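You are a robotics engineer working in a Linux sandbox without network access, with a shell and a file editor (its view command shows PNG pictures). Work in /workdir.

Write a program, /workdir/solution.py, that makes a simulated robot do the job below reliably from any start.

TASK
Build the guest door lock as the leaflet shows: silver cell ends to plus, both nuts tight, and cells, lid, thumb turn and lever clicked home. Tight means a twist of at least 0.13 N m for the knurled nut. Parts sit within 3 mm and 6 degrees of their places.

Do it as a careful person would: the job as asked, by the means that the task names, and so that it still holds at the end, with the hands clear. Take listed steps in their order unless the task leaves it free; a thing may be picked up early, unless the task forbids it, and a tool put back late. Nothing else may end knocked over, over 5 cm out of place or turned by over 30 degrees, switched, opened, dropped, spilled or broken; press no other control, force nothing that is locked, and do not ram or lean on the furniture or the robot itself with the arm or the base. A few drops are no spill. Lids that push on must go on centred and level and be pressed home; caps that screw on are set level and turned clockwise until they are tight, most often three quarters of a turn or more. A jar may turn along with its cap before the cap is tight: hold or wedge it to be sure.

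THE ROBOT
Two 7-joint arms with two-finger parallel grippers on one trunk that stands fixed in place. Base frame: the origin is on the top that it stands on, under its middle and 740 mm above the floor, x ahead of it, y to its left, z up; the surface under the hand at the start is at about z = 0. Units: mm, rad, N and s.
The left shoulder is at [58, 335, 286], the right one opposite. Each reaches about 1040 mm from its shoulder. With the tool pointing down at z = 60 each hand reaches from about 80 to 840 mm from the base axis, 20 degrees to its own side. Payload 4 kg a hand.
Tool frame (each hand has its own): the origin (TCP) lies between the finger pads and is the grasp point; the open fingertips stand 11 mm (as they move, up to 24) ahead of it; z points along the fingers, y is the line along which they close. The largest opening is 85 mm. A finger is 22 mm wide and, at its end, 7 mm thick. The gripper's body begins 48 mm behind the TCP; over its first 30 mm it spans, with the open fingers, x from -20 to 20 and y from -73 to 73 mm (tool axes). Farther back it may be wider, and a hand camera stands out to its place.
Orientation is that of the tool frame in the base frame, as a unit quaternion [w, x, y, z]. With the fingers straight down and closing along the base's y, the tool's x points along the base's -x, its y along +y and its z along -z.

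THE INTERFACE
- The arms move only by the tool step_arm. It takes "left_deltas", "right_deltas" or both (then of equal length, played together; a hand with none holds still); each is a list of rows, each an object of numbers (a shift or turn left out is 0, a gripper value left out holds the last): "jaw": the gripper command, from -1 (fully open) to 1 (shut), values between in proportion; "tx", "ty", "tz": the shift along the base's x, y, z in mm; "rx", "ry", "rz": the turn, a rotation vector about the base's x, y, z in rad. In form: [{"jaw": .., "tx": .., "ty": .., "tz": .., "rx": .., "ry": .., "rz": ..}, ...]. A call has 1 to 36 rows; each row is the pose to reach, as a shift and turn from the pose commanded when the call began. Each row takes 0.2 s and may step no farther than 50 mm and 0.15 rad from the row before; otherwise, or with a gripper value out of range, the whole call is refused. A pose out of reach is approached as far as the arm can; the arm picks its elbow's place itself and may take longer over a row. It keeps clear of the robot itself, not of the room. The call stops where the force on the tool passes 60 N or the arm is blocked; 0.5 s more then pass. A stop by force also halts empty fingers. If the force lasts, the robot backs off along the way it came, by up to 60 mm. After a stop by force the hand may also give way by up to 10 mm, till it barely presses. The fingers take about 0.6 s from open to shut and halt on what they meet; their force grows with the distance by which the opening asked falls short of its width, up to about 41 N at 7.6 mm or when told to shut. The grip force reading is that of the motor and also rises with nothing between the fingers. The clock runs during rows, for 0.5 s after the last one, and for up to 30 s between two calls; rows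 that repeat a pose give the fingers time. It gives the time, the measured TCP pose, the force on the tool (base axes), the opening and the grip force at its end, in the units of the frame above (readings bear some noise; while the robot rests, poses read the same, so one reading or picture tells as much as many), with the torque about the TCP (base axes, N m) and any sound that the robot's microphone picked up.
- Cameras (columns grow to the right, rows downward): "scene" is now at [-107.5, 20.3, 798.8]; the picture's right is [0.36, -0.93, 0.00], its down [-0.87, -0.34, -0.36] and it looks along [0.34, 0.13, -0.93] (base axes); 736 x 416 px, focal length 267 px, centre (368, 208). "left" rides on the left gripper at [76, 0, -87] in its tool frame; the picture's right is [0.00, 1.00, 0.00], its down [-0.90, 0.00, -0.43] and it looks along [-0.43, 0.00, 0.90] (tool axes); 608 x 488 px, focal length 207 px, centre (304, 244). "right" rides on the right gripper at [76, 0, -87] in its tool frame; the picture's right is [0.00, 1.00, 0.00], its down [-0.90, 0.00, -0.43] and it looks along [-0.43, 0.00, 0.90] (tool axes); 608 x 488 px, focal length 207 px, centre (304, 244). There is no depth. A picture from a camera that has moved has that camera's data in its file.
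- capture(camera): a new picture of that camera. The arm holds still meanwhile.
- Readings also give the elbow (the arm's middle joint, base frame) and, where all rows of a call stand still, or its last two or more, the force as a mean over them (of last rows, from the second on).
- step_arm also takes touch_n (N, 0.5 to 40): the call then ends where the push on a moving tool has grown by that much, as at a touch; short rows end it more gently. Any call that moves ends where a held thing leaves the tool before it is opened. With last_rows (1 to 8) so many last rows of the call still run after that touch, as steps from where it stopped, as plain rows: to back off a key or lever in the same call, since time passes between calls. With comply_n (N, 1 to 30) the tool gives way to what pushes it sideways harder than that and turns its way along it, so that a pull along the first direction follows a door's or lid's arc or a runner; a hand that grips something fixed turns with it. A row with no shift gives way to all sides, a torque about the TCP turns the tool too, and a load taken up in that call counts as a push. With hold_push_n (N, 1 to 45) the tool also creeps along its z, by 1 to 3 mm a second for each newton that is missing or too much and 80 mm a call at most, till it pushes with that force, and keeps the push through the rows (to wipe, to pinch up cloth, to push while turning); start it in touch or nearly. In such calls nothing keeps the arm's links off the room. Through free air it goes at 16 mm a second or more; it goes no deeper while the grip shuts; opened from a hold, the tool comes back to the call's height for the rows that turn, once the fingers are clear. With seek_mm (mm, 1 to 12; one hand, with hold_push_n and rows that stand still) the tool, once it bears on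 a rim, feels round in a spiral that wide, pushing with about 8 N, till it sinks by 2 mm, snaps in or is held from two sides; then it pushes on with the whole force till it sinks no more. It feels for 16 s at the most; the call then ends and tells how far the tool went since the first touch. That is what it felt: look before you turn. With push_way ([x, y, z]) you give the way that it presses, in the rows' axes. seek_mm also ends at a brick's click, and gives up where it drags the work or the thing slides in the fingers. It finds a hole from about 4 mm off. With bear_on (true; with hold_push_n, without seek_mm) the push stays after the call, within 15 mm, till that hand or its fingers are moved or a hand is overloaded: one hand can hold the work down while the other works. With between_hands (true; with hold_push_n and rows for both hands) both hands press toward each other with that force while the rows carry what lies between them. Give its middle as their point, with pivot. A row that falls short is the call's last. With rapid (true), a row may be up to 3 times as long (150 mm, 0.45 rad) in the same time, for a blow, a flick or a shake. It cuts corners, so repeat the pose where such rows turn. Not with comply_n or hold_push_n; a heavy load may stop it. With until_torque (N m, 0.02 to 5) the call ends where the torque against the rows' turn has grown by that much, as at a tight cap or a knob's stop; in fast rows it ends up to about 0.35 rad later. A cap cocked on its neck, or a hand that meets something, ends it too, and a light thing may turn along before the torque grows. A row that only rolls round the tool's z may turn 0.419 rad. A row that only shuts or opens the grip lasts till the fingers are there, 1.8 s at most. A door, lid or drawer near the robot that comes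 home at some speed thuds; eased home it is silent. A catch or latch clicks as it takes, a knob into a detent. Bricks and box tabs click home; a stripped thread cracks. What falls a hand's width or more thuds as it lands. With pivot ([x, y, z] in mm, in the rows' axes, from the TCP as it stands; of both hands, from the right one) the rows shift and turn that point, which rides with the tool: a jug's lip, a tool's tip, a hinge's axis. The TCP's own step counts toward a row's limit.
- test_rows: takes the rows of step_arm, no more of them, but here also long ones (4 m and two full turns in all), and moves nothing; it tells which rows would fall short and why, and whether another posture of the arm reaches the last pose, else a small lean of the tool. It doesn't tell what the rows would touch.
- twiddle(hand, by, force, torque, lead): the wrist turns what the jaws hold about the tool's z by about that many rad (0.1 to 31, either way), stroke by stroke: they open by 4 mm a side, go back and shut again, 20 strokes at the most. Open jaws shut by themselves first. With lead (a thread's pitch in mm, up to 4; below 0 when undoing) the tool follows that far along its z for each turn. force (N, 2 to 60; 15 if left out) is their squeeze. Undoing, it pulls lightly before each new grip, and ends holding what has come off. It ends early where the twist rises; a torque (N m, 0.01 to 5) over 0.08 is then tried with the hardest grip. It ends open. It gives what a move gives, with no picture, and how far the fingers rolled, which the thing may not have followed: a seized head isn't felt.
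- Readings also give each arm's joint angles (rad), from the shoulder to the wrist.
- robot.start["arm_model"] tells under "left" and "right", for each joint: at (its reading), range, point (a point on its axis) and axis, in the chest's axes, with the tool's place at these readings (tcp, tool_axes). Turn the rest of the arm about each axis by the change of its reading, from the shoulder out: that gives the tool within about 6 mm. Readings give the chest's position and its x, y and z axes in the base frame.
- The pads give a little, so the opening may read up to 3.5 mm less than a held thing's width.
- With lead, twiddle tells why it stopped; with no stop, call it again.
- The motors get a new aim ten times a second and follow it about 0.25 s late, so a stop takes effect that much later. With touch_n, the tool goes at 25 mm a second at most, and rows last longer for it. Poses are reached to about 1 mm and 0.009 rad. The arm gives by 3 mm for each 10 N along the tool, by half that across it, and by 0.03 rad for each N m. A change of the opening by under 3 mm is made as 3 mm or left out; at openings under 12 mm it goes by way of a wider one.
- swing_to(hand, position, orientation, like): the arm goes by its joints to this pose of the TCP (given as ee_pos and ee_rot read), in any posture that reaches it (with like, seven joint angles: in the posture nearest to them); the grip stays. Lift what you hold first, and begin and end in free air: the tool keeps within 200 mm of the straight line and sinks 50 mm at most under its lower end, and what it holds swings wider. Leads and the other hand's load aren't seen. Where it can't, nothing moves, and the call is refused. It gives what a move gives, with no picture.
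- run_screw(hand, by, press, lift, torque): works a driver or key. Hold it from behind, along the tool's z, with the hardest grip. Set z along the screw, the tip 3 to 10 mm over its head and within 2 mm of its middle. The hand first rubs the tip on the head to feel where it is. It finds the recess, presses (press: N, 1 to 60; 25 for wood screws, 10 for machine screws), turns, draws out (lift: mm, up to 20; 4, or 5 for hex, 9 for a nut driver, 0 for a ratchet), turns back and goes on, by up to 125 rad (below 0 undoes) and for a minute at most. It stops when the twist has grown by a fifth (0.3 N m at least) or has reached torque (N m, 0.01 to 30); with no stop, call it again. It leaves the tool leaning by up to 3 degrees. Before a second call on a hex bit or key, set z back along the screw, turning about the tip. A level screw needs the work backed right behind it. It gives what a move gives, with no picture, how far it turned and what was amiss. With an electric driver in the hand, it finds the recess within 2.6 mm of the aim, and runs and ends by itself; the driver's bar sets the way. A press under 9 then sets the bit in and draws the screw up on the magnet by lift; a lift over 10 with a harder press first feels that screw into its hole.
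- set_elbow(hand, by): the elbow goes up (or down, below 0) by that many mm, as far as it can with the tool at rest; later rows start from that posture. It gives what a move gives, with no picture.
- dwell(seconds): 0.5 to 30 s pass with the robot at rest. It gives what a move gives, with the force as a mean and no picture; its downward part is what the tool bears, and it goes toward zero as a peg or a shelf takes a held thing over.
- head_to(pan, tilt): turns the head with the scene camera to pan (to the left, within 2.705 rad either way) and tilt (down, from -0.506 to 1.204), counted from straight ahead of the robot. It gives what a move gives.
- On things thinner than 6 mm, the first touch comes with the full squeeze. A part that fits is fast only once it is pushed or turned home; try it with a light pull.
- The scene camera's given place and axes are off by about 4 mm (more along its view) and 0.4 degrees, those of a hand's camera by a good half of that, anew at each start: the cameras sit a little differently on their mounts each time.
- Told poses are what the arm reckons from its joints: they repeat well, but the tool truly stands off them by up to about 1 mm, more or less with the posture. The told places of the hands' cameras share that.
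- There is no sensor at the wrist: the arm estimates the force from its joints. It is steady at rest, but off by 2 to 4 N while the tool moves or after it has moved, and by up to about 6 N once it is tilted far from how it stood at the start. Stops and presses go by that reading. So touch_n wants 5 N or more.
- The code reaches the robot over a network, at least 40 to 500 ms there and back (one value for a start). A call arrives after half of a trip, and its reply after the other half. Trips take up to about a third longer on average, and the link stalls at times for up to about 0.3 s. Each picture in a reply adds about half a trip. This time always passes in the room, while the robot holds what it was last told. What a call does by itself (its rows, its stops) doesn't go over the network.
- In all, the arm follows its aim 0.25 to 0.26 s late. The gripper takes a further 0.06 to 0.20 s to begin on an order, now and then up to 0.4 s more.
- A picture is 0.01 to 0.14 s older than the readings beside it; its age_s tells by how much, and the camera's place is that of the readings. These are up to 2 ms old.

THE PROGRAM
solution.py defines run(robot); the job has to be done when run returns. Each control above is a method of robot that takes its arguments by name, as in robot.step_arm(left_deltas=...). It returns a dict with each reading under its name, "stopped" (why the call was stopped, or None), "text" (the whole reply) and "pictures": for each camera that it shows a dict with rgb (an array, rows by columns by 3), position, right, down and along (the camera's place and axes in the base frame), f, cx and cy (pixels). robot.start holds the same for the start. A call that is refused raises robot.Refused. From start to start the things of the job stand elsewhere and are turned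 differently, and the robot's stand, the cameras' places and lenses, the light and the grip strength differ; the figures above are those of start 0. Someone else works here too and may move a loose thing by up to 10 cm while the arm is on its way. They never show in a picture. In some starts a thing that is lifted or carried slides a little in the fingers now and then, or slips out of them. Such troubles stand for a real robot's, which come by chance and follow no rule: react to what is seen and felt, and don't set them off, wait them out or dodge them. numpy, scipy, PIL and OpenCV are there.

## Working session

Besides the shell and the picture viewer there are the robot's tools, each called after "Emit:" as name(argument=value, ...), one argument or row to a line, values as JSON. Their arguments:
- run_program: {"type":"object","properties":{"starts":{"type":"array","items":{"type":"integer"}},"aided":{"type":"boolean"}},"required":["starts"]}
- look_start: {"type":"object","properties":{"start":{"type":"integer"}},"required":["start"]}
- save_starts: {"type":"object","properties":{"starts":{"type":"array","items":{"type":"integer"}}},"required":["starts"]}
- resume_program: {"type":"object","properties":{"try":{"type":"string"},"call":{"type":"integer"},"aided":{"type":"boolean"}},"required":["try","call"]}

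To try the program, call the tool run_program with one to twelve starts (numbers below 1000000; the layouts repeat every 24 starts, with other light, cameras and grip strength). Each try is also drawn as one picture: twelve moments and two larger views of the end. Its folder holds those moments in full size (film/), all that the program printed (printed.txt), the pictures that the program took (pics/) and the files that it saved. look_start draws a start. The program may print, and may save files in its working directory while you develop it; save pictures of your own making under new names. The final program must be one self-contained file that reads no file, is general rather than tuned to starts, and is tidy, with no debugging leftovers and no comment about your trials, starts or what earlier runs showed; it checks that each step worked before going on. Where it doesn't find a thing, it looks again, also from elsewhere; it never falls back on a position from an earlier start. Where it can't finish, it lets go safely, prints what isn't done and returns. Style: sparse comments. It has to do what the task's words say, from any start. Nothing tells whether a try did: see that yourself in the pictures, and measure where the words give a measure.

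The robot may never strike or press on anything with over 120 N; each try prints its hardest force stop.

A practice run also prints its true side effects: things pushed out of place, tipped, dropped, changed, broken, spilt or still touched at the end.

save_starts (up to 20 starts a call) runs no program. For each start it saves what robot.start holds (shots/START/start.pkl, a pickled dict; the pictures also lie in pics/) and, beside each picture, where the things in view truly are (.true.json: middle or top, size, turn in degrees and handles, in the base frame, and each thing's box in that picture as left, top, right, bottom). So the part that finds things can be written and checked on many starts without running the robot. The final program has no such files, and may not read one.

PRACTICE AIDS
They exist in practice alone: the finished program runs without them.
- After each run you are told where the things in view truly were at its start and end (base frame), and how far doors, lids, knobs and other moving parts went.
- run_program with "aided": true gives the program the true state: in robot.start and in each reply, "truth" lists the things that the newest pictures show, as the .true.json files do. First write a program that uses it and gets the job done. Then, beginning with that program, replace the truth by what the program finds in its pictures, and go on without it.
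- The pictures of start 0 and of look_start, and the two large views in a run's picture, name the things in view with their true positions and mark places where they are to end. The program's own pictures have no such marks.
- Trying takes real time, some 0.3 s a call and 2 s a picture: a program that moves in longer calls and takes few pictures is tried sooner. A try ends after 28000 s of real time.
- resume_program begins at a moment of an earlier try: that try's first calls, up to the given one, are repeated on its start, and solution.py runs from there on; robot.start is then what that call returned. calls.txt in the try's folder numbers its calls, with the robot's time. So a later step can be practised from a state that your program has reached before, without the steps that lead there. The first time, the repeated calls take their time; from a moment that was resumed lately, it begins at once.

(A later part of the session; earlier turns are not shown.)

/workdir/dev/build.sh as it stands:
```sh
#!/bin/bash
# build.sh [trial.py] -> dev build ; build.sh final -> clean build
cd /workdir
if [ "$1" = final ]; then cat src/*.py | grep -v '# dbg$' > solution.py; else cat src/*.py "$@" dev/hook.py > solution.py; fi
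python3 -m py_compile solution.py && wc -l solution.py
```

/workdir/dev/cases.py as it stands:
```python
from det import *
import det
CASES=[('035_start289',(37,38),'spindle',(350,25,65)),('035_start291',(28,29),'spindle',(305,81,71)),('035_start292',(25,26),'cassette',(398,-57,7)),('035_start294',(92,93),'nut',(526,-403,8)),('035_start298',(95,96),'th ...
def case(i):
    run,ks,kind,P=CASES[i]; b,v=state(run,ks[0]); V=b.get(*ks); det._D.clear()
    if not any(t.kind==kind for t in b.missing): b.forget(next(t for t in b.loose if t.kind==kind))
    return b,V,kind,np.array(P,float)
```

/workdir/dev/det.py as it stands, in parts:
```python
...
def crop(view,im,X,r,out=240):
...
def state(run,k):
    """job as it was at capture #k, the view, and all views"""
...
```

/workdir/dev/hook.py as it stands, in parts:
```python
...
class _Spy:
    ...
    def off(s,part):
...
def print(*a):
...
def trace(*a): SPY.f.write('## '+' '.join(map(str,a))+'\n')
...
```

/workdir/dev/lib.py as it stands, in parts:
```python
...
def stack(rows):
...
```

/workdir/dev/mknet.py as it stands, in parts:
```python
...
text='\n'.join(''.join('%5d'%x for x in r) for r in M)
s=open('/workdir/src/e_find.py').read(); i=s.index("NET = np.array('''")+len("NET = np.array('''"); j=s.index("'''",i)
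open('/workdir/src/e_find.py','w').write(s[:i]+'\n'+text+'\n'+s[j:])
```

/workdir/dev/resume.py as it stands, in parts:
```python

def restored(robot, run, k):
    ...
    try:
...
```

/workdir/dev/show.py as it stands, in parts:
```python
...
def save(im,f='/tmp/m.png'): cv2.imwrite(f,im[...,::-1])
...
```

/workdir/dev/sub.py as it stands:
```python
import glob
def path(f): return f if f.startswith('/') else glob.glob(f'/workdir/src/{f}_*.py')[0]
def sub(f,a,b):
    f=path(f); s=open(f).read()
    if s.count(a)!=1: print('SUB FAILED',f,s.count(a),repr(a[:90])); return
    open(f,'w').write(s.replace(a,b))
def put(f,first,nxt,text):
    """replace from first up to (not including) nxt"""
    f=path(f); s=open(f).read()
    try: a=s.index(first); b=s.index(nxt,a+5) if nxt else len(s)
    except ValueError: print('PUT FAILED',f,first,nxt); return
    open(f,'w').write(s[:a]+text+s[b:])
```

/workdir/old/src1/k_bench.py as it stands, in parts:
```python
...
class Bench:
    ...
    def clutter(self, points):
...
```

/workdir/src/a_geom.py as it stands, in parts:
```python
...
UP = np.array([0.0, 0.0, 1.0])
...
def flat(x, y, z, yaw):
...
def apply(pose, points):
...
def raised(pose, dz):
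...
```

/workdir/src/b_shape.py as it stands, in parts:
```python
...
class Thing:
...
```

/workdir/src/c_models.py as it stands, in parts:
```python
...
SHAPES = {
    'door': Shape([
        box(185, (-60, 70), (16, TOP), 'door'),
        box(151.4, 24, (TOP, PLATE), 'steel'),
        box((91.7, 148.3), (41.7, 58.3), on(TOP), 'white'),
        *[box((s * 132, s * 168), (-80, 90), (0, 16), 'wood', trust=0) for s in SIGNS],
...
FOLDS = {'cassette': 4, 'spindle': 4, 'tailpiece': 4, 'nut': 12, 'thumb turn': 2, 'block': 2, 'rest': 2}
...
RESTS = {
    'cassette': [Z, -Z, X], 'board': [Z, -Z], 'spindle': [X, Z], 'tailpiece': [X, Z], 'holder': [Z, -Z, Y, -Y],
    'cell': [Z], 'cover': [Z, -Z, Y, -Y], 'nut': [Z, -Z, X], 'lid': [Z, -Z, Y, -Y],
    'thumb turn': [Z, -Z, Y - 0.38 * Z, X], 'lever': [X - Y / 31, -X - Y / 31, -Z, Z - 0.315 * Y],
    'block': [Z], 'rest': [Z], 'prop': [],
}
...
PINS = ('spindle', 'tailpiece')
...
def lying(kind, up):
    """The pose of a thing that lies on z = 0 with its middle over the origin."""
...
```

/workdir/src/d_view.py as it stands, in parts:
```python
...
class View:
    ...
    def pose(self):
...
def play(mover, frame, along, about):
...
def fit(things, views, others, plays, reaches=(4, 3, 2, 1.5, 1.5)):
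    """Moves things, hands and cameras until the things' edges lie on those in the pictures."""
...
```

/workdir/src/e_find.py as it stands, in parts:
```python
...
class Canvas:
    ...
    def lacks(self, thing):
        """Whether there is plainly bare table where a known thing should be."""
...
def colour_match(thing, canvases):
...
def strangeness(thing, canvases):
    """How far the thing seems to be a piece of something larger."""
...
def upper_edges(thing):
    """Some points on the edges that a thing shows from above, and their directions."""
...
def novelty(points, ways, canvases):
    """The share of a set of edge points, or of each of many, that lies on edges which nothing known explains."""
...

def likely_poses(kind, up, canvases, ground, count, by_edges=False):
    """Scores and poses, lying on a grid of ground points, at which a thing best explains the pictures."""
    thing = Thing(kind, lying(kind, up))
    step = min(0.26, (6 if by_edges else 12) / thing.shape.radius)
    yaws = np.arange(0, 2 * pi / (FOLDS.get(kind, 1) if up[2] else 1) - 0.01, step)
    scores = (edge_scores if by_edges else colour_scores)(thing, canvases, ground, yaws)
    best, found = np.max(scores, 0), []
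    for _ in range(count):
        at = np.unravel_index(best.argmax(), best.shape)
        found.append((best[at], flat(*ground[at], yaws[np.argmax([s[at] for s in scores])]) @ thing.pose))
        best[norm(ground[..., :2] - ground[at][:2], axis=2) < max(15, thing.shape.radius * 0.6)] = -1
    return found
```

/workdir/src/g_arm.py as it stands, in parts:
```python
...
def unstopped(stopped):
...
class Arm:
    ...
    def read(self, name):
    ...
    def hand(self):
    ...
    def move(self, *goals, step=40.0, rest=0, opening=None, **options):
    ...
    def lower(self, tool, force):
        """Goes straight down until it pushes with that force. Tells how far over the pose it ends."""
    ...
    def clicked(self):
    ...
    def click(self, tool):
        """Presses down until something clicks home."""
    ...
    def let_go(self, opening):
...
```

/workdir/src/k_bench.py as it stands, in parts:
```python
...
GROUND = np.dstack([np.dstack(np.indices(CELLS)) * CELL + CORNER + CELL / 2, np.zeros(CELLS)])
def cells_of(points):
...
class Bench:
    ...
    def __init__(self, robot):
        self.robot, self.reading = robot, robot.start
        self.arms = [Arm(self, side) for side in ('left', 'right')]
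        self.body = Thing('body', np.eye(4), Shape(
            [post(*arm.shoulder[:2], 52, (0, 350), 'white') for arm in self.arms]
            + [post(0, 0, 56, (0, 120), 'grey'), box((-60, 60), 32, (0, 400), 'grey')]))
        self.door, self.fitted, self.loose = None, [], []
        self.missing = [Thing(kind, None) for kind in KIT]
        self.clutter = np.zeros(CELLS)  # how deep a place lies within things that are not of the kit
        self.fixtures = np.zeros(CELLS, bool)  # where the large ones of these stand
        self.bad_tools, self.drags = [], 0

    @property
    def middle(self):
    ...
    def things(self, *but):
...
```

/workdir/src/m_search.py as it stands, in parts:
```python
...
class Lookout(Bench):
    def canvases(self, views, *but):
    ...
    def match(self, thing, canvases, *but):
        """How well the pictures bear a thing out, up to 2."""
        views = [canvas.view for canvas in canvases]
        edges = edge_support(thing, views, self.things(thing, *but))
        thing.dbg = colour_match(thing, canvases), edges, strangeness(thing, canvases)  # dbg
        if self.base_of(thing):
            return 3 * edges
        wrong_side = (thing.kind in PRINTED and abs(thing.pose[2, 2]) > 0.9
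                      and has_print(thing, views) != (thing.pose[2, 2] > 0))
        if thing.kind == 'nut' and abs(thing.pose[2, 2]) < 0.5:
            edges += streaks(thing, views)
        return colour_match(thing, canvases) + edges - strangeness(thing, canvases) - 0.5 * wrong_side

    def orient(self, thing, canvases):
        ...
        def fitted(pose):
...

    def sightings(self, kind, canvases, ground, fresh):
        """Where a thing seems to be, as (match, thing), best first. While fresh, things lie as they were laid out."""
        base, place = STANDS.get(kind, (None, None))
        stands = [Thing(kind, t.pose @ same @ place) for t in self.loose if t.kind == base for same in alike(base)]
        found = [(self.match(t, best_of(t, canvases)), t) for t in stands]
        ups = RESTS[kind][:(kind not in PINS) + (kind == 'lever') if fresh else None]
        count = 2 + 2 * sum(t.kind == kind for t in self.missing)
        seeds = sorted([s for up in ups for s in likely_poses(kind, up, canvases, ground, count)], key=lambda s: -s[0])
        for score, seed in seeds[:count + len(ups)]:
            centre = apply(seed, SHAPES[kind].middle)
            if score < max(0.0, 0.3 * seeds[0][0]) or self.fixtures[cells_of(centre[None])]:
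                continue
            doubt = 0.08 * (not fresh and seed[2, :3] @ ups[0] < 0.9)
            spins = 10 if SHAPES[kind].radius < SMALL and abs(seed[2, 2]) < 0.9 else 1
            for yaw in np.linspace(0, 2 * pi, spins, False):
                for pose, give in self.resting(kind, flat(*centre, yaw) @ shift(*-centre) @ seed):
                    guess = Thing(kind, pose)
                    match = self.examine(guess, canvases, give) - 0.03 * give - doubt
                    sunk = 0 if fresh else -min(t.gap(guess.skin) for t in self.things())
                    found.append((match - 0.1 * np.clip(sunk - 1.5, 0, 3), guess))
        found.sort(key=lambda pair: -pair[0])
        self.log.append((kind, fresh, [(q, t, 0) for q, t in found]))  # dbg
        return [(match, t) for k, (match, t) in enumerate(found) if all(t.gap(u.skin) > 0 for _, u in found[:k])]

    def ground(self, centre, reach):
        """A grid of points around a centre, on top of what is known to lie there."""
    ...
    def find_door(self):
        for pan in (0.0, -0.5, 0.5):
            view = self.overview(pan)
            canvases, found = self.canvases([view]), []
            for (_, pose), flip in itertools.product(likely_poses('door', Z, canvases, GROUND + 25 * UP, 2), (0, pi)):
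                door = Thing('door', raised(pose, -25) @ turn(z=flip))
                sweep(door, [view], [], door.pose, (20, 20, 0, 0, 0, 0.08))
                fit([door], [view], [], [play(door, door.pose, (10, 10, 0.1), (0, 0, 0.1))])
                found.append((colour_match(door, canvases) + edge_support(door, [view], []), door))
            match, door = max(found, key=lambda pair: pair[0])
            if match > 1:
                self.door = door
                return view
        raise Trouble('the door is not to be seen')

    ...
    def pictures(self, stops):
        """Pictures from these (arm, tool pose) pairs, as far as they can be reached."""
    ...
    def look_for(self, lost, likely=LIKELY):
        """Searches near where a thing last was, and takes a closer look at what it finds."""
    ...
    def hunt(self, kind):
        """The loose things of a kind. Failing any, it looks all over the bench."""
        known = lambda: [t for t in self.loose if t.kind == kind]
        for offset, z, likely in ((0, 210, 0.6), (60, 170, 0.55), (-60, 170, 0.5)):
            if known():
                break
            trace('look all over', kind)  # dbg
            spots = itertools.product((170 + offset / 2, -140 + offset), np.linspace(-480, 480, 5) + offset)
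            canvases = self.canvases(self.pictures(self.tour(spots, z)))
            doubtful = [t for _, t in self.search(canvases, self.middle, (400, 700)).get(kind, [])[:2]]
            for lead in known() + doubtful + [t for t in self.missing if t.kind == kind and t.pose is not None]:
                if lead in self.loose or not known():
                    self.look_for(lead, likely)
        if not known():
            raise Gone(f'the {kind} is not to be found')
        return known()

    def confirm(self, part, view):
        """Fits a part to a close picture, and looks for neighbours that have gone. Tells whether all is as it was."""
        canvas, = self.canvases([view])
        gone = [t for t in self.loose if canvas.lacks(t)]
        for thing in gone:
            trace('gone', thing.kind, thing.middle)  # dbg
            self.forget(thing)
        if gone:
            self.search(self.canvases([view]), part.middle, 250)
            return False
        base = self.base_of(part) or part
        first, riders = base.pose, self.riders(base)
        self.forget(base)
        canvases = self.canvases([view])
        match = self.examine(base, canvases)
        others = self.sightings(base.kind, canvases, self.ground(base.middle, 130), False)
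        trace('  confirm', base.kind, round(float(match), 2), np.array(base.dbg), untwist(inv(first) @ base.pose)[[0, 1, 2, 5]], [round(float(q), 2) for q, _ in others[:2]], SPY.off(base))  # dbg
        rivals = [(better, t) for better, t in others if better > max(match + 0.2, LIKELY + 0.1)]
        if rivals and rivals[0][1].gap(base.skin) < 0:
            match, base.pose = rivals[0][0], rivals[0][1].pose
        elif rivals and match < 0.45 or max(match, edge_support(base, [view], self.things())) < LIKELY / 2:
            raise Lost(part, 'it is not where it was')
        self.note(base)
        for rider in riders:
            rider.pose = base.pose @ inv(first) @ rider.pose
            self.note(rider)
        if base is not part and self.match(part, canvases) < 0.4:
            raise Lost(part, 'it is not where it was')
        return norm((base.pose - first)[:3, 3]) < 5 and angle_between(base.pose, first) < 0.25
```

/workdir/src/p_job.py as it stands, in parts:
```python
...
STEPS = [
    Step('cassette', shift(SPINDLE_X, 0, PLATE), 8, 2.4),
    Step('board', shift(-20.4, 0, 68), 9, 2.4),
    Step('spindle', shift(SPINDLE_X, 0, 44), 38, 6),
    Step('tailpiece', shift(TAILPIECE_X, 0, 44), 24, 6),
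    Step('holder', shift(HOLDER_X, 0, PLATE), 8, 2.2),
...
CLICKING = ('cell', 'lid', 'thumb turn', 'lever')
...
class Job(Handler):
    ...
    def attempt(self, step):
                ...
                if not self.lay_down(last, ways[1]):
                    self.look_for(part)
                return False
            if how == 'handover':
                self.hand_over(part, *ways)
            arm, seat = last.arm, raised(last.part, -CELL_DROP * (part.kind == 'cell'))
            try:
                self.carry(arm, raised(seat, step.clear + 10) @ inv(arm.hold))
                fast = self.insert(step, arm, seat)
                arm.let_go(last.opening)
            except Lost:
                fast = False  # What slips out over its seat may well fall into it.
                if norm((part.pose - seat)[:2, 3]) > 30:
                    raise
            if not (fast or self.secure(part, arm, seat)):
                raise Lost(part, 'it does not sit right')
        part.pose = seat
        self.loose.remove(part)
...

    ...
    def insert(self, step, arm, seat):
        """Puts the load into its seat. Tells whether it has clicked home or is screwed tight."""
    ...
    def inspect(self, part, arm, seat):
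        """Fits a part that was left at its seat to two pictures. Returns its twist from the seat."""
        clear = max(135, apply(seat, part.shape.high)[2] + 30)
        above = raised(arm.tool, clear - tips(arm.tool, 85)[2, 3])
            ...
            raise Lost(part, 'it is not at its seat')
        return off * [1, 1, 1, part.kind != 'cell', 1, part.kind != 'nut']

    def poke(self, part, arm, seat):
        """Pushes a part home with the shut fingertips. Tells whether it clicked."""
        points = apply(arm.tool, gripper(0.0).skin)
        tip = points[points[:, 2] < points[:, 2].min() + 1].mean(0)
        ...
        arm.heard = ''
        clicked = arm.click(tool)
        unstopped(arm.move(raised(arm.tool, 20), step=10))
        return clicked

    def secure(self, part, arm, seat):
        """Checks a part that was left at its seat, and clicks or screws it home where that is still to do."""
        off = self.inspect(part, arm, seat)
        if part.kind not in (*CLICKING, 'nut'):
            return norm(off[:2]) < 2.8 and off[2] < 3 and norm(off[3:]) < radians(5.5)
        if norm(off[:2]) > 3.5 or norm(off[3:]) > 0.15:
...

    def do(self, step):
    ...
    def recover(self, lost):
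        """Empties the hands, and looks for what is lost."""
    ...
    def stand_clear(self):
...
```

```bash
cd /workdir/dev; export OMP_NUM_THREADS=1; cp -r ../src ../old/src11; ./p <<'EOF'
from sub import *
sub('k',"""        self.bad_tools, self.drags = [], 0
""","""        self.faint = None  # the kind that is known by its outline, since its colours mislead
        self.bad_tools, self.drags = [], 0
""")
sub('m',"""        return colour_match(thing, canvases) + edges - strangeness(thing, canvases) - 0.5 * wrong_side
""","""        colour = colour_match(thing, canvases)
        if thing.kind == self.faint:
            colour = min(colour, 0) + novelty(*upper_edges(thing), canvases) - 0.25
        return colour + edges - strangeness(thing, canvases) - 0.5 * wrong_side
""")
sub('m',"""        count = 2 + 2 * sum(t.kind == kind for t in self.missing)
        seeds = sorted([s for up in ups for s in likely_poses(kind, up, canvases, ground, count)], key=lambda s: -s[0])
        for score, seed in seeds[:count + len(ups)]:
""","""        count = 2 + 2 * sum(t.kind == kind for t in self.missing)
        seeds = [seed for up in ups for seed in likely_poses(kind, up, canvases, ground, count, kind == self.faint)]
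        seeds.sort(key=lambda seed: -seed[0])
        for score, seed in seeds[:count + len(ups)]:
""")
sub('m',"""        known = lambda: [t for t in self.loose if t.kind == kind]
        for offset, z, likely in ((0, 210, 0.6), (60, 170, 0.55), (-60, 170, 0.5)):
            if known():
                break
            trace('look all over', kind)  # dbg
""","""        known = lambda: [t for t in self.loose if t.kind == kind]
        last_seen = [Thing(kind, t.pose) for t in self.missing if t.kind == kind and t.pose is not None]
        for offset, z, likely in ((0, 210, 0.6), (60, 170, 0.55), (-60, 170, 0.5)):
            if known():
                break
            trace('look all over', kind)  # dbg
            self.faint = None
""")
sub('m',"""            for lead in known() + doubtful + [t for t in self.missing if t.kind == kind and t.pose is not None]:
                if lead in self.loose or not known():
                    self.look_for(lead, likely)
""","""            for lead in known() + doubtful + last_seen:
                if lead in self.loose or not known():
                    self.look_for(lead, likely)
            for lead in last_seen + doubtful:
                if not known():
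                    self.faint = kind
                    trace('by outline', kind)  # dbg
                    self.look_for(lead)
""")
sub('m',"""        gone = [t for t in self.loose if canvas.lacks(t)]
""","""        gone = [t for t in self.loose if t.kind != self.faint and canvas.lacks(t)]
""")
EOF
cd /workdir; dev/build.sh; cat > dev/cs2.py <<'EOF'
from cases import *
import sys,time
i=int(sys.argv[1]); b,V,kind,P=case(i)
lost=[t for t in b.missing if t.kind==kind][-1]
b.faint=kind; t0=time.time()
C=b.canvases(V); S=b.sightings(kind,C,b.ground(lost.middle,170),False)
print(i,kind,'last',lost.middle.round(),'true',P,'%.0fs'%(time.time()-t0))
for q,t in S[:4]: print('   %.2f'%q,t.middle.round(),'up',t.pose[2,:3].round(2),np.round(t.dbg,2),'TRUE' if norm(t.middle-P)<9 else '')
EOF
cd dev; for i in 0 1 2 3 4; do python3 cs2.py $i > /tmp/cs$i.txt 2>&1 & done; wait; cat /tmp/cs[0-4].txt; nproc
```

```text
2306 solution.py
0 spindle last [294.  52. 128.] true [350.  25.  65.] 22s
   1.29 [350.  25.  65.] up [1. 0. 0.] [0.58 0.7  0.04] TRUE
   0.26 [362.  24.   4.] up [1. 0. 0.] [0. 0. 0.] 
   0.03 [534. 166.  41.] up [-0. -0.  1.] [-0.87  0.01  0.03] 
   0.00 [500. 260.  41.] up [0. 0. 1.] [-0.02  0.    0.06] 
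1 spindle last [297.  53.  83.] true [305.  81.  71.] 22s
   1.23 [304.  78.  68.] up [ 1.  0. -0.] [0.06 0.75 0.14] TRUE
   0.00 [505. 189.  41.] up [-0. -0.  1.] [0. 0. 0.] 
   0.00 [492. 289.  41.] up [0. 0. 1.] [-0.2   0.    0.02] 
   -0.22 [182.  41.  12.] up [ 0.95 -0.31 -0.03] [-0.93  0.45  0.03] 
2 cassette last [398. -61.   7.] true [398. -57.   7.] 23s
   0.97 [398. -61.   7.] up [-0. -0. -1.] [0.18 0.55 0.01] TRUE
3 nut last [ 492. -375.   47.] true [ 526. -403.    8.] 16s
4 thumb turn last [ 296. -293.   98.] true [ 311. -291.   95.] 53s
   0.89 [ 311. -291.   96.] up [-0.    0.93 -0.36] [0.05 0.53 0.04] TRUE
   -0.09 [ 304. -288.   70.] up [ 0.    0.93 -0.36] [0. 0. 0.] 
   -0.11 [ 334. -456.   72.] up [-0. -0.  1.] [-0.73  0.41  0.12] 
   -0.42 [ 374. -138.   22.] up [-0.08  0.71 -0.7 ] [-0.73  0.3   0.05] 
1
```

```bash
cd /workdir/dev; export OMP_NUM_THREADS=1; ./p <<'EOF'
from cases import *
b,V,kind,P=case(3)
print([(t.kind,t.middle.round()) for t in b.missing if t.pose is not None])
lost=[t for t in b.missing if t.kind==kind][-1]
C=b.canvases(V)
for up in RESTS[kind]:
    for s,p in likely_poses(kind,up,C,b.ground(lost.middle,170),8,True):
        c=apply(p,SHAPES[kind].middle); print(up,'%.2f'%s,c.round(),b.fixtures[cells_of(c[None])],b.clutter[cells_of(c[None])].round())
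save(stack([[crop(v,np.uint8(v.rgb),P,60,400) for v in V]]))
EOF
```

```text
[('nut', array([ 492., -375.,   47.]))]
[0. 0. 1.] 0.64 [ 616. -290.    7.] [ True] [25.]
[0. 0. 1.] 0.61 [ 610. -257.    7.] [ True] [15.]
[0. 0. 1.] 0.61 [ 520. -410.   15.] [False] [0.]
[0. 0. 1.] 0.61 [ 613. -371.    7.] [ True] [25.]
[0. 0. 1.] 0.58 [ 631. -293.    7.] [ True] [40.]
[0. 0. 1.] 0.53 [ 604. -272.    7.] [ True] [10.]
[0. 0. 1.] 0.51 [ 631. -308.    7.] [ True] [40.]
[0. 0. 1.] 0.49 [ 625. -356.    7.] [ True] [30.]
[-0. -0. -1.] 0.68 [ 616. -290.    7.] [ True] [25.]
[-0. -0. -1.] 0.61 [ 610. -257.    7.] [ True] [15.]
[-0. -0. -1.] 0.61 [ 613. -371.    7.] [ True] [25.]
[-0. -0. -1.] 0.60 [ 631. -293.    7.] [ True] [40.]
[-0. -0. -1.] 0.59 [ 520. -410.   15.] [False] [0.]
[-0. -0. -1.] 0.56 [ 382. -386.    7.] [False] [0.]
[-0. -0. -1.] 0.54 [ 604. -272.    7.] [ True] [10.]
[-0. -0. -1.] 0.53 [ 631. -308.    7.] [ True] [40.]
[1. 0. 0.] 0.74 [ 622. -293.    8.] [ True] [30.]
[1. 0. 0.] 0.73 [ 607. -257.    8.] [ True] [15.]
[1. 0. 0.] 0.71 [ 619. -374.    8.] [ True] [29.]
[1. 0. 0.] 0.71 [ 622. -326.    8.] [ True] [30.]
[1. 0. 0.] 0.70 [ 598. -389.    8.] [ True] [7.]
[1. 0. 0.] 0.69 [ 523. -386.    8.] [False] [0.]
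[1. 0. 0.] 0.69 [ 607. -284.    8.] [ True] [15.]
[1. 0. 0.] 0.68 [ 520. -407.   16.] [False] [0.]
```

View /tmp/m.png

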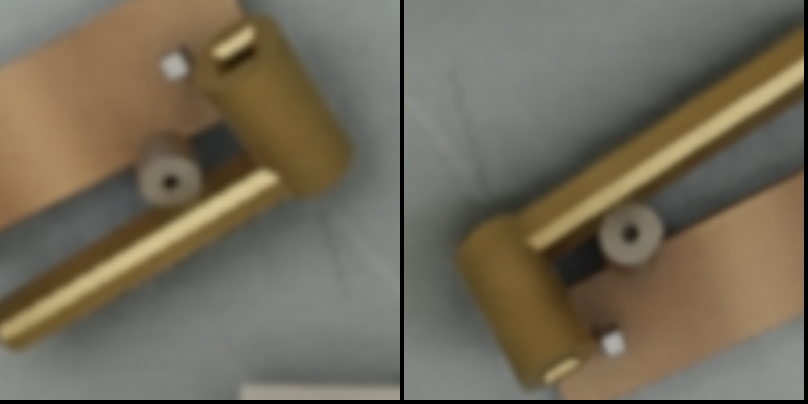

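```bash
cd /workdir/dev; export OMP_NUM_THREADS=1; python3 - <<'EOF'
s=open('/workdir/src/e_find.py').read()
i=s.index('\n\ndef likely_poses')
open('/workdir/src/e_find.py','w').write(s[:i])
EOF
./p <<'EOF'
from sub import *
sub('m',"""    def sightings(self, kind, canvases, ground, fresh):
""",'''    def likely_poses(self, kind, up, canvases, ground, count):
        """Scores and poses, lying on a grid of ground points, at which a thing best explains the pictures."""
        thing, faint = Thing(kind, lying(kind, up)), kind == self.faint
        step = min(0.26, (6 if faint else 12) / thing.shape.radius)
        yaws = np.arange(0, 2 * pi / (FOLDS.get(kind, 1) if up[2] else 1) - 0.01, step)
        scores = (edge_scores if faint else colour_scores)(thing, canvases, ground, yaws)
        best, found = np.max(scores, 0), []
        best[self.fixtures[cells_of(ground.reshape(-1, 3))].reshape(best.shape)] = -1
        for _ in range(count):
            at = np.unravel_index(best.argmax(), best.shape)
            found.append((best[at], flat(*ground[at], yaws[np.argmax([s[at] for s in scores])]) @ thing.pose))
            best[norm(ground[..., :2] - ground[at][:2], axis=2) < max(15, thing.shape.radius * 0.6)] = -1
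        return found

    def sightings(self, kind, canvases, ground, fresh):
''')
sub('m',"""        seeds = [seed for up in ups for seed in likely_poses(kind, up, canvases, ground, count, kind == self.faint)]
        seeds.sort(key=lambda seed: -seed[0])
""","""        seeds = sorted([s for up in ups for s in self.likely_poses(kind, up, canvases, ground, count)], key=lambda s: -s[0])
""")
sub('m',"""            if score < max(0.0, 0.3 * seeds[0][0]) or self.fixtures[cells_of(centre[None])]:
                continue
""","""            if score < max(0.0, 0.3 * seeds[0][0]):
                break
""")
sub('m',"""            for (_, pose), flip in itertools.product(likely_poses('door', Z, canvases, GROUND + 25 * UP, 2), (0, pi)):
""","""            seeds = self.likely_poses('door', Z, canvases, GROUND + 25 * UP, 2)
            for (_, pose), flip in itertools.product(seeds, (0, pi)):
""")
EOF
cd /workdir; dev/build.sh; tail -5 src/e_find.py; cd dev; for i in 3 2; do python3 cs2.py $i; done; ./p <<'EOF'
from cases import *
for i in range(5):
    b,V,kind,P=case(i)
    lost=[t for t in b.missing if t.kind==kind][-1]
    S=b.sightings(kind,b.canvases(V),b.ground(lost.middle,170),False)
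    print('colour mode',i,kind,[('%.2f'%q,int(norm(t.middle-P))) for q,t in S[:3]])
EOF
```

```text
2306 solution.py

def edge_scores(thing, canvases, ground, yaws):
    """How well the thing explains the edges, at each yaw and ground point."""
    points, ways = upper_edges(thing)
    return [novelty(ground[:, :, None] + apply(turn(z=yaw), points), apply(turn(z=yaw), ways), canvases) for yaw in yaws]
3 nut last [ 492. -375.   47.] true [ 526. -403.    8.] 23s
   0.56 [ 519. -408.   25.] up [ 0.  0. -1.] [0.05 0.47 0.09] 
   0.16 [ 521. -388.    8.] up [ 1. -0.  0.] [-0.02  0.49  0.07] 
   0.16 [ 564. -464.    8.] up [1. 0. 0.] [-0.2   0.41  0.04] 
   0.08 [ 378. -388.    7.] up [0. 0. 1.] [-0.08  0.51  0.12] 
2 cassette last [398. -61.   7.] true [398. -57.   7.] 11s
   0.97 [398. -61.   7.] up [-0. -0. -1.] [0.18 0.55 0.01] TRUE
   0.07 [491. -62.  20.] up [1. 0. 0.] [-0.01  0.23  0.33] 
   -0.52 [ 334. -147.   36.] up [ 1. -0.  0.] [-0.59  0.24  0.03] 
   -0.61 [336.  12.  20.] up [1. 0. 0.] [-0.79  0.09  0.11] 
colour mode 0 spindle [('1.22', 0), ('0.11', 87), ('0.03', 233)]
colour mode 1 spindle [('0.66', 4), ('0.00', 229), ('0.00', 281)]
colour mode 2 cassette [('0.64', 3)]
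colour mode 3 nut [('0.65', 12), ('0.58', 185), ('0.29', 92)]
colour mode 4 thumb turn [('0.30', 37)]
```

```bash
cd /workdir; cat src/g_arm.py | sed -n 95,290p; grep -n "RESTS\|PINS\|STANDS" src/c_models.py
```

```text
        return float(self.read('opening'))

    @property
    def hand(self):
        return Thing('hand', self.tool, gripper(round(self.opening, 1)))

    @property
    def links(self):
        points = self.chain(self.joints)[0]
        return [Thing('link', shift(*a) @ tilted(b - a), Shape([post(0, 0, 56, (-50, norm(b - a) + 50), 'white', 0)]))
                for a, b in zip(points[:2], points[1:])]

    def chain(self, joints):
        """Shoulder, elbow, wrist and TCP at these joint angles, and the tool's pose."""
        q = joints * self.signs
        pose, points = shift(*self.shoulder), [self.shoulder]
        for k, length in enumerate((UPPER_ARM, FOREARM, WRIST_TO_TCP)):
            pose = pose @ turn(z=q[2 * k]) @ turn(y=q[2 * k + 1]) @ shift(z=length)
            points.append(pose[:3, 3])
        return np.array(points), pose @ turn(z=q[6]) @ self.flange

    def span(self, tool):
        return norm(tool[:3, 3] - WRIST_TO_TCP * tool[:3, 2] - self.shoulder)

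    def reaches(self, tool):
        return 250 < self.span(tool) < 724

    def solve(self, tool, swivel):
        """Joint angles for a pose, with the elbow swung by that angle from its highest place."""
        wrist = tool[:3, 3] - WRIST_TO_TCP * tool[:3, 2] - self.shoulder
        span, way = np.clip(norm(wrist), 200, 734), unit(wrist)
        along = (UPPER_ARM ** 2 - FOREARM ** 2 + span ** 2) / (2 * span)
        side = unit(np.cross(UP, way))
        out = np.cos(swivel) * np.cross(way, side) + np.sin(swivel) * side
        elbow = along * way + np.sqrt(UPPER_ARM ** 2 - along ** 2) * out
        frame, q = np.eye(4), []
        for k, link in enumerate((elbow, wrist - elbow, tool[:3, 2])):
            x, y, z = unit(link) @ frame[:3, :3]
            roll, bend = np.arctan2(y, x), np.arccos(np.clip(z, -1, 1))
            if k == 0 and abs(bend) < 0.02:
                roll = np.arctan2(way[1], way[0])
            if k != 1 and np.cos(roll - (np.arctan2(way[1], way[0]) if k == 0 else 0)) < -0.3:
                roll, bend = wrap(roll + pi), -bend
            frame = frame @ turn(z=roll) @ turn(y=bend)
            q += [roll, bend]
        return np.r_[q, yaw_of(inv(frame) @ tool @ inv(self.flange))] * self.signs

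    def allows(self, joints):
        """Within the joints' ranges, clear of the mast, and the elbow no farther out than shoulder or wrist."""
        slack = np.minimum(joints - self.limits[:, 0], self.limits[:, 1] - joints)
        if (slack < [0.2, 0.1, 0.2, 0.02, 0.2, 0.08, 0.25]).any():
            return False
        points = self.chain(joints)[0]
        shoulder, elbow, wrist, _ = self.sign * points[:, 1]
        return elbow < max(shoulder, wrist) + 2 and cdist(along_links(points)[:-3], MAST).min() > 100

    def posture(self, *tools):
        """Joint angles for the first pose, with a swivel that suits all of them, and how awkward that is."""
        spans = [self.span(tool) for tool in tools]
        slack = min(min(spans) - 250, 724 - max(spans))
        if slack > 0:
            for swivel in SWIVELS:
                if all(self.allows(self.solve(tool, swivel)) for tool in tools):
                    joints = self.solve(tools[0], swivel)
                    strain = np.maximum(np.abs(joints[[2, 3, 6]]) - [0.4, 2.3, 2.2], 0) @ [1, 10, 1]
                    return joints, max(0, 1 - slack / 40) + swivel ** 2 + strain
        return None, np.inf

    def joints_for(self, *tools):
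        joints = self.posture(*tools)[0]
        if joints is None:
            raise NoWay('out of reach')
        return joints

    def call(self, name, **args):
        try:
            reply = self.bench.reading = getattr(self.bench.robot, name)(**args)
        except self.bench.robot.Refused as refusal:
            raise NoWay(str(refusal)) from None
        self.heard += reply['text']
        self.parked = False
        if self.load:
            self.load.pose = self.tool @ self.hold
            if 'left the tool' in (reply['stopped'] or '') or self.opening < 1.5:
                part, self.load = self.load, None
                raise Lost(part, 'it slipped out')
        return reply['stopped']

    def rows(self, poses, opening=None, **options):
        """Runs through the poses, one to a row. Returns why it stopped, if it did."""
        start, stopped = self.tool, None
        while poses and not stopped:
            batch, poses, rows = poses[:36], poses[36:], []
            for pose in batch:
                step = np.r_[pose[:3, 3] - start[:3, 3], rotvec(pose @ inv(start))]
                rows.append(dict(zip(('tx', 'ty', 'tz', 'rx', 'ry', 'rz'), map(float, step))))
                if opening is not None:
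                    rows[-1]['jaw'] = float(np.clip(1 - opening / 42.5, -1, 1))
            stopped = self.call('step_arm', **{self.side + '_deltas': rows}, **options)
            start = batch[-1]
        return stopped

    def move(self, *goals, step=40.0, rest=0, opening=None, **options):
        return self.rows(line(self.tool, goals, step) + [goals[-1]] * rest, opening, **options)

    def set_jaws(self, opening):
        return self.rows([self.tool] * 3, opening)

    def reach(self, goal, step):
        """Moves to a pose and takes out what it falls short by."""
        for _ in range(3):
            unstopped(self.move(goal, step=step))
            if norm((self.tool - goal)[:3, 3] * [1, 1, 0.25]) < 0.4:
                break
        if norm((self.tool - goal)[:3, 3]) > 3:
            raise NoWay('the arm falls short')

    def lower(self, tool, force):
        """Goes straight down until it pushes with that force. Tells how far over the pose it ends."""
        self.move(raised(self.tool, min(0, tool[2, 3] - self.tool[2, 3]) - force - 4), step=3, touch_n=force)
        return self.tool[2, 3] - tool[2, 3]

    def seek(self):
        self.rows([self.tool] * 5, hold_push_n=10, seek_mm=4, push_way=[0, 0, -1])

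    def screw(self, angle, torque):
        """Turns what lies between the jaws, a few strokes at a time. Tells why it ended, and how far it turned."""
        way, turned = float(np.sign(angle)), 0.0
        for _ in range(int(abs(angle) / 4)):
            stopped = self.call('twiddle', hand=self.side, by=5.2 * way, force=20, torque=torque, lead=NUT_PITCH * way) or ''
            turned += abs(self.bench.reading.get('fingers rolled') or 0)
            trace('    joints', self.joints, self.read('elbow'), turned)  # dbg
            if turned > abs(angle) or any(words in stopped for words in ('torque asked for', 'nothing', 'off')):
                break
            self.call('set_elbow', hand=self.side, by=200)
            trace('    joints', self.joints, self.read('elbow'))  # dbg
        return stopped, turned

    @property
    def clicked(self):
        return 'snap' in self.heard or 'click' in self.heard

    def click(self, tool):
        """Presses down until something clicks home."""
        for force in (30, 38):
            height = self.lower(tool, force)
            trace('  click', force, round(height, 1), [l for l in self.heard.split('\n') if 'heard' in l])  # dbg
            if self.clicked:
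                return height < 3
        return False

    def let_go(self, opening):
        self.load = None
        self.set_jaws(max(opening, self.opening))
        unstopped(self.move(raised(self.tool, 25), step=6))

    def swing(self, tool, joints, splits=2):
        quaternion = np.roll(Rotation.from_matrix(tool[:3, :3]).as_quat(), 1)
        try:
            unstopped(self.call('swing_to', hand=self.side, position=tool[:3, 3].tolist(),
                                orientation=quaternion.tolist(), like=joints.tolist()))
        except NoWay:
            if not splits:
                raise
            halfway = (self.joints + joints) / 2
            self.swing(aloft(self.chain(halfway)[1]), halfway, 0)
            self.swing(tool, joints, splits - 1)

    def travel(self, joints):
        """Swings to a posture, with the hand drawn in on the way if that keeps it farther off the fixtures."""
        ends = [self.chain(q)[1] for q in (self.joints, joints)]
        vias = [self.posture(shift(*(self.shoulder - tool[:3, 3]) * [0.3, 0.3, 0]) @ tool)[0] for tool in ends]
        routes = [[joints]] + [[via, joints] for via in vias if via is not None]
        for stop in min(routes, key=lambda stops: self.bench.intrusion(self, stops) + 6 * len(stops)):
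            trace('  via', self.chain(stop)[1][:3, 3]) if stop is not joints else None  # dbg
            self.swing(self.chain(stop)[1], stop)

    def roll(self, angle):
        """Turns the last joint alone; in rows, the elbow would swing out."""
        self.swing(self.tool @ turn(z=angle * self.signs[6]), self.joints + angle * np.eye(7)[6], 0)

    def rise(self):
        if self.tool[2, 3] < TRAVEL_Z - 5:
            unstopped(self.move(aloft(self.tool)))

    def park(self):
        """Goes up high over its own base, where the other arm passes under it."""
        if not self.parked:
            self.rise()
            joints = np.array([-0.2 * self.sign, 0.08, 0, 0.85, 0, 1.55, 0]) * self.signs
            joints[6] = np.clip(self.joints[6], -1.6, 1.6)
            self.travel(joints)
            self.parked = True

    def look(self):
        return View(self.bench.robot.capture(camera=self.side)['pictures'][self.side], self.bench, self)
77:RESTS = {
83:KIT = [*RESTS, 'cell', 'cell', 'cell', 'nut', 'rest']
84:PINS = ('spindle', 'tailpiece')
87:STANDS = {'spindle': ('block', shift(-50, 0, 6)), 'tailpiece': ('block', shift(z=6)), 'prop': ('rest', shift(60, 0, 8.5))}
94:    if kind in PINS:
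112:    rests = np.array([same[:3, :3] @ unit(up) for up in RESTS[kind] for same in alike(kind)])
```

```bash
cd /workdir; grep -n -B12 -A3 'seated' runs/035_start289/trace.txt | sed -n 30,70p | cut -c1-220
```

```text
205:##   seated [ 0.7  -0.32  0.41  0.11 -0.46 -0.1 ] support 0.82 TRUE[-0.1 -1.2  1. ] yaw-90.0 tilt0 z[69.0, 82.0]
206-## plan spindle direct left 0.1 lean 0.00 0.00 22 [498.92 259.94  80.78] [295.11  51.22 119.41] TRUE[ 0.1  0.1 -0.1] yaw-70.0 tilt0 z[6.0, 76.0]
207-175 t481.3 step_ l  p[295.0, 39.0, 210.4] F[-2.1, 0.7, 0.8] w84.8 g0.1 ey249.2 
208-176 t484.0 swing l  p[498.9, 260.3, 210.0] F[-1.1, -0.8, 0.5] w84.8 g0.1 ey310.0 
--
213-180 t490.3 step_ l {'touch_n': 9} p[499.7, 259.8, 81.3] F[0.4, 1.6, 1.7] w22.0 g0.1 ey299.9 
214-##   at [-0.05 -0.09 -0.54  0.    0.   -0.  ]
215-181 t491.9 step_ l  p[499.4, 259.9, 81.4] F[-1.5, -0.2, 0.4] w8.0 g40.7 ey298.0 
216-182 t495.3 step_ l  p[415.3, 130.7, 114.8] F[-1.2, 0.1, -2.3] w8.0 g41.0 ey243.0 
217-183 t497.1 swing l  p[415.4, 130.6, 114.9] F[-1.6, 0.6, -0.4] w8.0 g40.9 ey245.1 
218-184 t499.5 step_ l  p[294.4, 52.0, 168.6] F[-2.4, -0.5, 0.7] w15.6 g0.1 ey241.8 
219-## DROP spindle [294.4   51.64 128.26]
220-185 t500.3 step_ l  p[295.2, 51.3, 155.8] F[-2.6, -0.4, 0.1] w15.6 g0.2 ey235.0 
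221-186 t501.7 step_ l  p[294.0, 52.8, 156.5] F[-1.1, 0.4, 0.9] w84.8 g0.0 ey235.9 
222-187 capture left #37
223-188 t503.7 step_ l  p[294.9, 121.3, 155.8] F[-1.0, 0.3, -0.9] w84.8 g0.1 ey273.2 
224-189 capture left #38
225:##   seated [ 0.52  0.05 -0.1   0.55  0.55  0.1 ] support 0.37 TRUE[ 54.9 -26.2 -14.7] yaw-42.0 tilt90 z[61.0, 69.0]
226-## plan tailpiece direct left 0.1 lean 0.00 0.00 20 [516.99 212.83  68.68] [295.11   7.22 107.33] TRUE[-1.   0.2 -0.1] yaw-70.0 tilt0 z[6.0, 62.0]
227-190 t505.7 step_ l  p[294.7, 121.5, 210.2] F[-1.5, 1.0, 0.8] w84.8 g0.0 ey298.9 
228-191 t507.9 swing l  p[517.0, 213.3, 210.3] F[-1.3, 0.3, -0.8] w84.8 g0.0 ey290.2 
--
238-##   in hand [-0.43 -0.02  0.15 -0.08 -0.2  -0.01] [0.77, 0.77] TRUE[-0.3 -1.1  0. ] yaw-90.0 tilt0 z[79.0, 135.0]
239-199 t522.4 step_ l  p[295.6, 7.0, 130.5] F[-0.9, -0.2, 0.0] w6.0 g39.4 ey198.2 
240-200 t523.9 step_ l {'touch_n': 7} p[295.6, 7.4, 124.2] F[-1.3, -0.8, -0.1] w6.0 g39.4 ey195.0 stopped in row 5 (left hand): TOUCH
241-201 t526.4 step_ l {'touch_n': 12} p[295.5, 7.8, 107.1] F[-1.6, 1.8, 0.4] w6.0 g39.6 ey187.0 stopped in row 9 (left hand): TOUCH
242-##   heights [17.18  0.08] [0.13 0.98] [-1.6  1.8  0.4]
243-202 t527.8 step_ l  p[295.5, 6.5, 106.9] F[-1.5, 0.7, -0.1] w10.8 g0.1 ey184.9 
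244-203 t529.4 step_ l  p[295.5, 6.5, 132.3] F[-1.7, -0.3, -0.4] w10.8 g0.0 ey199.9 
245-204 t530.2 step_ l  p[295.5, 6.7, 145.8] F[-0.5, -0.4, -0.5] w10.8 g0.1 ey206.9 
246-205 t532.2 step_ l  p[295.6, 6.5, 146.1] F[-1.0, -0.5, -1.1] w85.2 g0.0 ey206.9 
247-206 capture left #41
248-207 t534.3 step_ l  p[295.7, 76.3, 146.0] F[-0.9, 0.8, 0.0] w85.2 g0.0 ey248.9 
249-208 capture left #42
250:##   seated [ 0.19 -0.95  0.06 -2.53  0.2   1.9 ] support 0.64 TRUE[-0.1  0.8  0.3] yaw-90.0 tilt0 z[45.0, 101.0]
251-## plan holder direct right 2.7 lean 0.00 0.00 58 [247.41 295.81  27.81] [ 295.08 -142.78   91.92] TRUE[-1.2 -0.6 -0.4] yaw29.0 tilt0 z[0.0, 14.0]
252-209 t537.4 step_ l  p[295.6, 76.4, 210.9] F[-2.0, -0.3, -1.5] w85.2 g0.1 ey280.2 
253-210 t541.0 swing l  p[526.2, 235.4, 649.4] F[-1.1, 1.0, -1.3] w85.2 g0.1 ey326.1 
--
267-221 t572.6 step_ r  p[294.9, -143.6, 100.9] F[-0.6, -0.4, 0.0] w44.0 g40.4 ey-254.0 
268-222 t574.1 step_ r {'touch_n': 7} p[294.9, -143.4, 93.0] F[-0.9, -0.8, 1.4] w44.0 g41.6 ey-248.0 stopped in row 5 (right hand): TOUCH
```

```bash
cd /workdir/dev; export OMP_NUM_THREADS=1; ./p <<'EOF'
from sub import *
sub('p',"""                fast = self.insert(step, arm, seat)
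                arm.let_go(last.opening)
            except Lost:
                fast = False  # What slips out over its seat may well fall into it.
                if norm((part.pose - seat)[:2, 3]) > 30:
                    raise
            if not (fast or self.secure(part, arm, seat)):
""","""                fast, dropped = self.insert(step, arm, seat), False
                arm.let_go(last.opening)
            except Lost:
                fast, dropped = False, True  # What slips out over its seat may well fall into it.
                if norm((part.pose - seat)[:2, 3]) > 30:
                    raise
            if not (fast or self.secure(part, arm, seat, dropped)):
""")
sub('p','''        """Fits a part that was left at its seat to two pictures. Returns its twist from the seat."""
''','''        """Fits a part that was left at its seat to two pictures. Returns its twist from the seat, and the pictures."""
''')
sub('p',"""part.kind != 'cell', 1, part.kind != 'nut']
""","""part.kind != 'cell', 1, part.kind != 'nut'], views
""")
sub('p',"""    def secure(self, part, arm, seat):
""","""    def secure(self, part, arm, seat, dropped):
""")
sub('p',"""        off = self.inspect(part, arm, seat)
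        if part.kind not in (*CLICKING, 'nut'):
""","""        off, views = self.inspect(part, arm, seat)
        if part.kind not in (*CLICKING, 'nut'):
            if dropped and colour_match(part, self.canvases(views, part)) < -0.14:
                return False
""")
EOF
cd /workdir; dev/build.sh; cd dev; ./p <<'EOF'
from det import *
b,v=state('035_start289',37); V=b.get(37,38)
part=[t for t in b.loose if t.kind=='spindle'][0]
for x in V: fit([b.door],[x],b.things(b.door,part),[play(x.hand,x.hand.pose,1.0,0.002)])
part.pose=b.door.pose@STEPS[2].seat
C=b.canvases(V,part); print(colour_match(part,C), novelty(*upper_edges(part),C))
EOF
```

```text
2308 solution.py
-0.15214466 0.278747
```

```bash
cd /workdir/dev; export OMP_NUM_THREADS=1; ./p <<'EOF'
from sub import *
sub('p',"""            if dropped and colour_match(part, self.canvases(views, part)) < -0.14:
                return False
            return norm(off[:2]) < 2.8 and off[2] < 3 and norm(off[3:]) < radians(5.5)
""","""            if norm(off[:2]) > 2.8 or off[2] > 3 or norm(off[3:]) > radians(5.5):
                return False
            if dropped and part.kind in PINS:
                return self.poke(part, arm, seat)
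            return not dropped or colour_match(part, self.canvases(views, part)) > 0.05
""")
sub('p','''        """Pushes a part home with the shut fingertips. Tells whether it clicked."""
''','''        """Pushes on a part with the shut fingertips. Tells whether it clicked home or, having no catch, is there."""
''')
sub('p',"""        clicked = arm.click(tool)
        unstopped(arm.move(raised(arm.tool, 20), step=10))
        return clicked
""","""        home = arm.click(tool) if part.kind in CLICKING else abs(arm.lower(tool, 8)) < 4
        unstopped(arm.move(raised(arm.tool, 20), step=10))
        return home
""")
EOF
cd /workdir; cat > dev/r1.py <<'EOF'
def trial(robot):
    globals()['CAP']=3300
    job=restored(robot,'035_start289',37); arm=job.arms[0]
    part=[t for t in job.loose if t.kind=='spindle'][0]
    trace('SECURE',job.secure(part,arm,job.door.pose@STEPS[2].seat,True))
    job.recover(part)
    for k in (2,3):
        job.do(STEPS[k]); part=job.fitted[-1]; arm=[a for a in job.arms if not a.parked][0]
        trace('SECURE',job.secure(part,arm,part.pose,True))
    job.stand_clear()
EOF
dev/build.sh dev/resume.py dev/r1.py; grep -n 'capture' runs/035_start289/calls.txt | sed -n 36,39p; sed -n 182,187p runs/035_start289/calls.txt | cut -c1-120; for s in 291 292 298; do grep -n -A4 'DROP' runs/035_start$s/trace.txt | grep -A4 -E 'DROP (spindle|cassette|thumb)' | cut -c1-100 | head -12; echo; done
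```

```text
2340 solution.py
174:174 479.7 s capture
178:178 485.7 s capture
187:187 501.8 s capture
189:189 503.8 s capture
182 495.3 s step_arm
183 497.1 s swing_to
184 499.5 s step_arm
185 500.3 s step_arm
186 501.7 s step_arm
187 501.8 s capture
134:## DROP spindle [309.66  58.47 127.29]
135-117 t339.1 step_ l  p[309.6, 58.5, 155.5] F[0.9, -2.3, 1.7] w16.0 g0.1 ey238.9 
136-118 t341.6 step_ l  p[309.5, 58.6, 155.5] F[0.9, -2.3, 1.5] w85.1 g0.0 ey238.9 
137-119 capture left #26
138-120 t344.6 step_ l  p[309.3, 128.8, 155.5] F[0.2, -2.5, 0.3] w85.1 g0.0 ey277.0 

111:## DROP cassette [305.7   20.85  95.93]
112-## cassette: it slipped out
113-## look near [305.7   20.85  95.93]
114-98 t257.2 step_ l  p[308.6, 17.1, 210.7] F[1.1, 0.7, 0.0] w47.9 g0.0 ey179.1 
115-99 t259.8 swing l  p[265.1, 21.0, 210.1] F[1.8, -0.6, 0.5] w47.9 g0.0 ey242.1 

197:## DROP spindle [ 371.16 -177.95  107.67]
198-## spindle: it slipped out
199-## look near [ 371.16 -177.95  107.67]
200-165 t404.8 step_ r  p[370.7, -178.7, 210.9] F[0.8, -1.2, 0.4] w16.0 g0.1 ey-293.0 
201-166 t407.1 swing r  p[385.7, -140.2, 210.4] F[0.4, -0.1, -0.8] w16.0 g0.0 ey-276.1 
--
646:## DROP thumb turn [ 294.83 -293.3   125.96]
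647-511 t1434.8 step_ r  p[294.9, -288.5, 149.8] F[0.9, -0.9, 0.0] w20.4 g0.0 ey-289.1 
648-512 t1437.2 step_ r  p[294.8, -288.5, 149.4] F[1.1, -0.8, 0.1] w84.8 g0.0 ey-289.0 
649-513 capture right #93
650-514 t1439.3 step_ r  p[294.0, -221.2, 150.3] F[0.9, 0.5, 0.9] w84.8 g0.1 ey-260.9 
```

Emit:
resume_program(
  try="035_start289",
  call=185,
  aided=true,
)

```text
start 289: the program ran to its end; ended at 672 s after 91 calls; force stops 0; side effects: none; picture: runs/036_start289/film.png
truly, at the start (base frame, mm): spring cassette middle [523.0, 439.0, 7.0], turned 115.0 degrees; lock circuit board middle [365.0, 254.0, 7.0], turned -96.0 degrees; square spindle middle [499.0, 260.0, 41.0], turned -70.0 degrees; brass tailpiece middle [516.0, 213.0, 34.0], turned -70.0 degrees; cell holder middle [244.0, 294.0, 7.0], turned 29.0 degrees; lock cover middle [385.0, -369.0, 13.0], turned 69.0 degrees; lock cell middle [148.0, 446.0, 7.0], turned 13.0 degrees; lock cell middle [335.0, 475.0, 7.0], turned -3.0 degrees; lock cell middle [322.0, 152.0, 7.0], turned 18.0 degrees; lock cell middle [366.0, 331.0, 7.0], turned 101.0 degrees; knurled nut middle [133.0, -299.0, 7.0], turned 158.0 degrees; knurled nut middle [358.0, -540.0, 7.0], turned 118.0 degrees; battery lid middle [258.0, -543.0, 13.0], turned 111.0 degrees; thumb turn middle [421.0, -187.0, 11.0], turned 164.0 degrees; door lever middle [497.0, 37.0, 11.0], turned 71.0 degrees; cell rest middle [333.0, 433.0, 5.0], turned -109.0 degrees
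truly, at the end (base frame, mm): spring cassette middle [295.0, 52.0, 72.0], turned -180.0 degrees; lock circuit board middle [295.0, -31.0, 76.0], turned -90.0 degrees; square spindle middle [295.0, 52.0, 80.0], turned 0.0 degrees; brass tailpiece middle [295.0, 8.0, 73.0], turned -90.0 degrees; cell holder middle [244.0, 294.0, 7.0], turned 29.0 degrees; lock cover middle [385.0, -369.0, 13.0], turned 69.0 degrees; lock cell middle [148.0, 446.0, 7.0], turned 13.0 degrees; lock cell middle [335.0, 475.0, 7.0], turned -3.0 degrees; lock cell middle [322.0, 152.0, 7.0], turned 18.0 degrees; lock cell middle [366.0, 331.0, 7.0], turned 101.0 degrees; knurled nut middle [133.0, -299.0, 7.0], turned 158.0 degrees; knurled nut middle [358.0, -540.0, 7.0], turned 118.0 degrees; battery lid middle [258.0, -543.0, 13.0], turned 111.0 degrees; thumb turn middle [421.0, -187.0, 11.0], turned 164.0 degrees; door lever middle [497.0, 37.0, 11.0], turned 71.0 degrees
real 196 s, cpu 19 s, 192 MB
```

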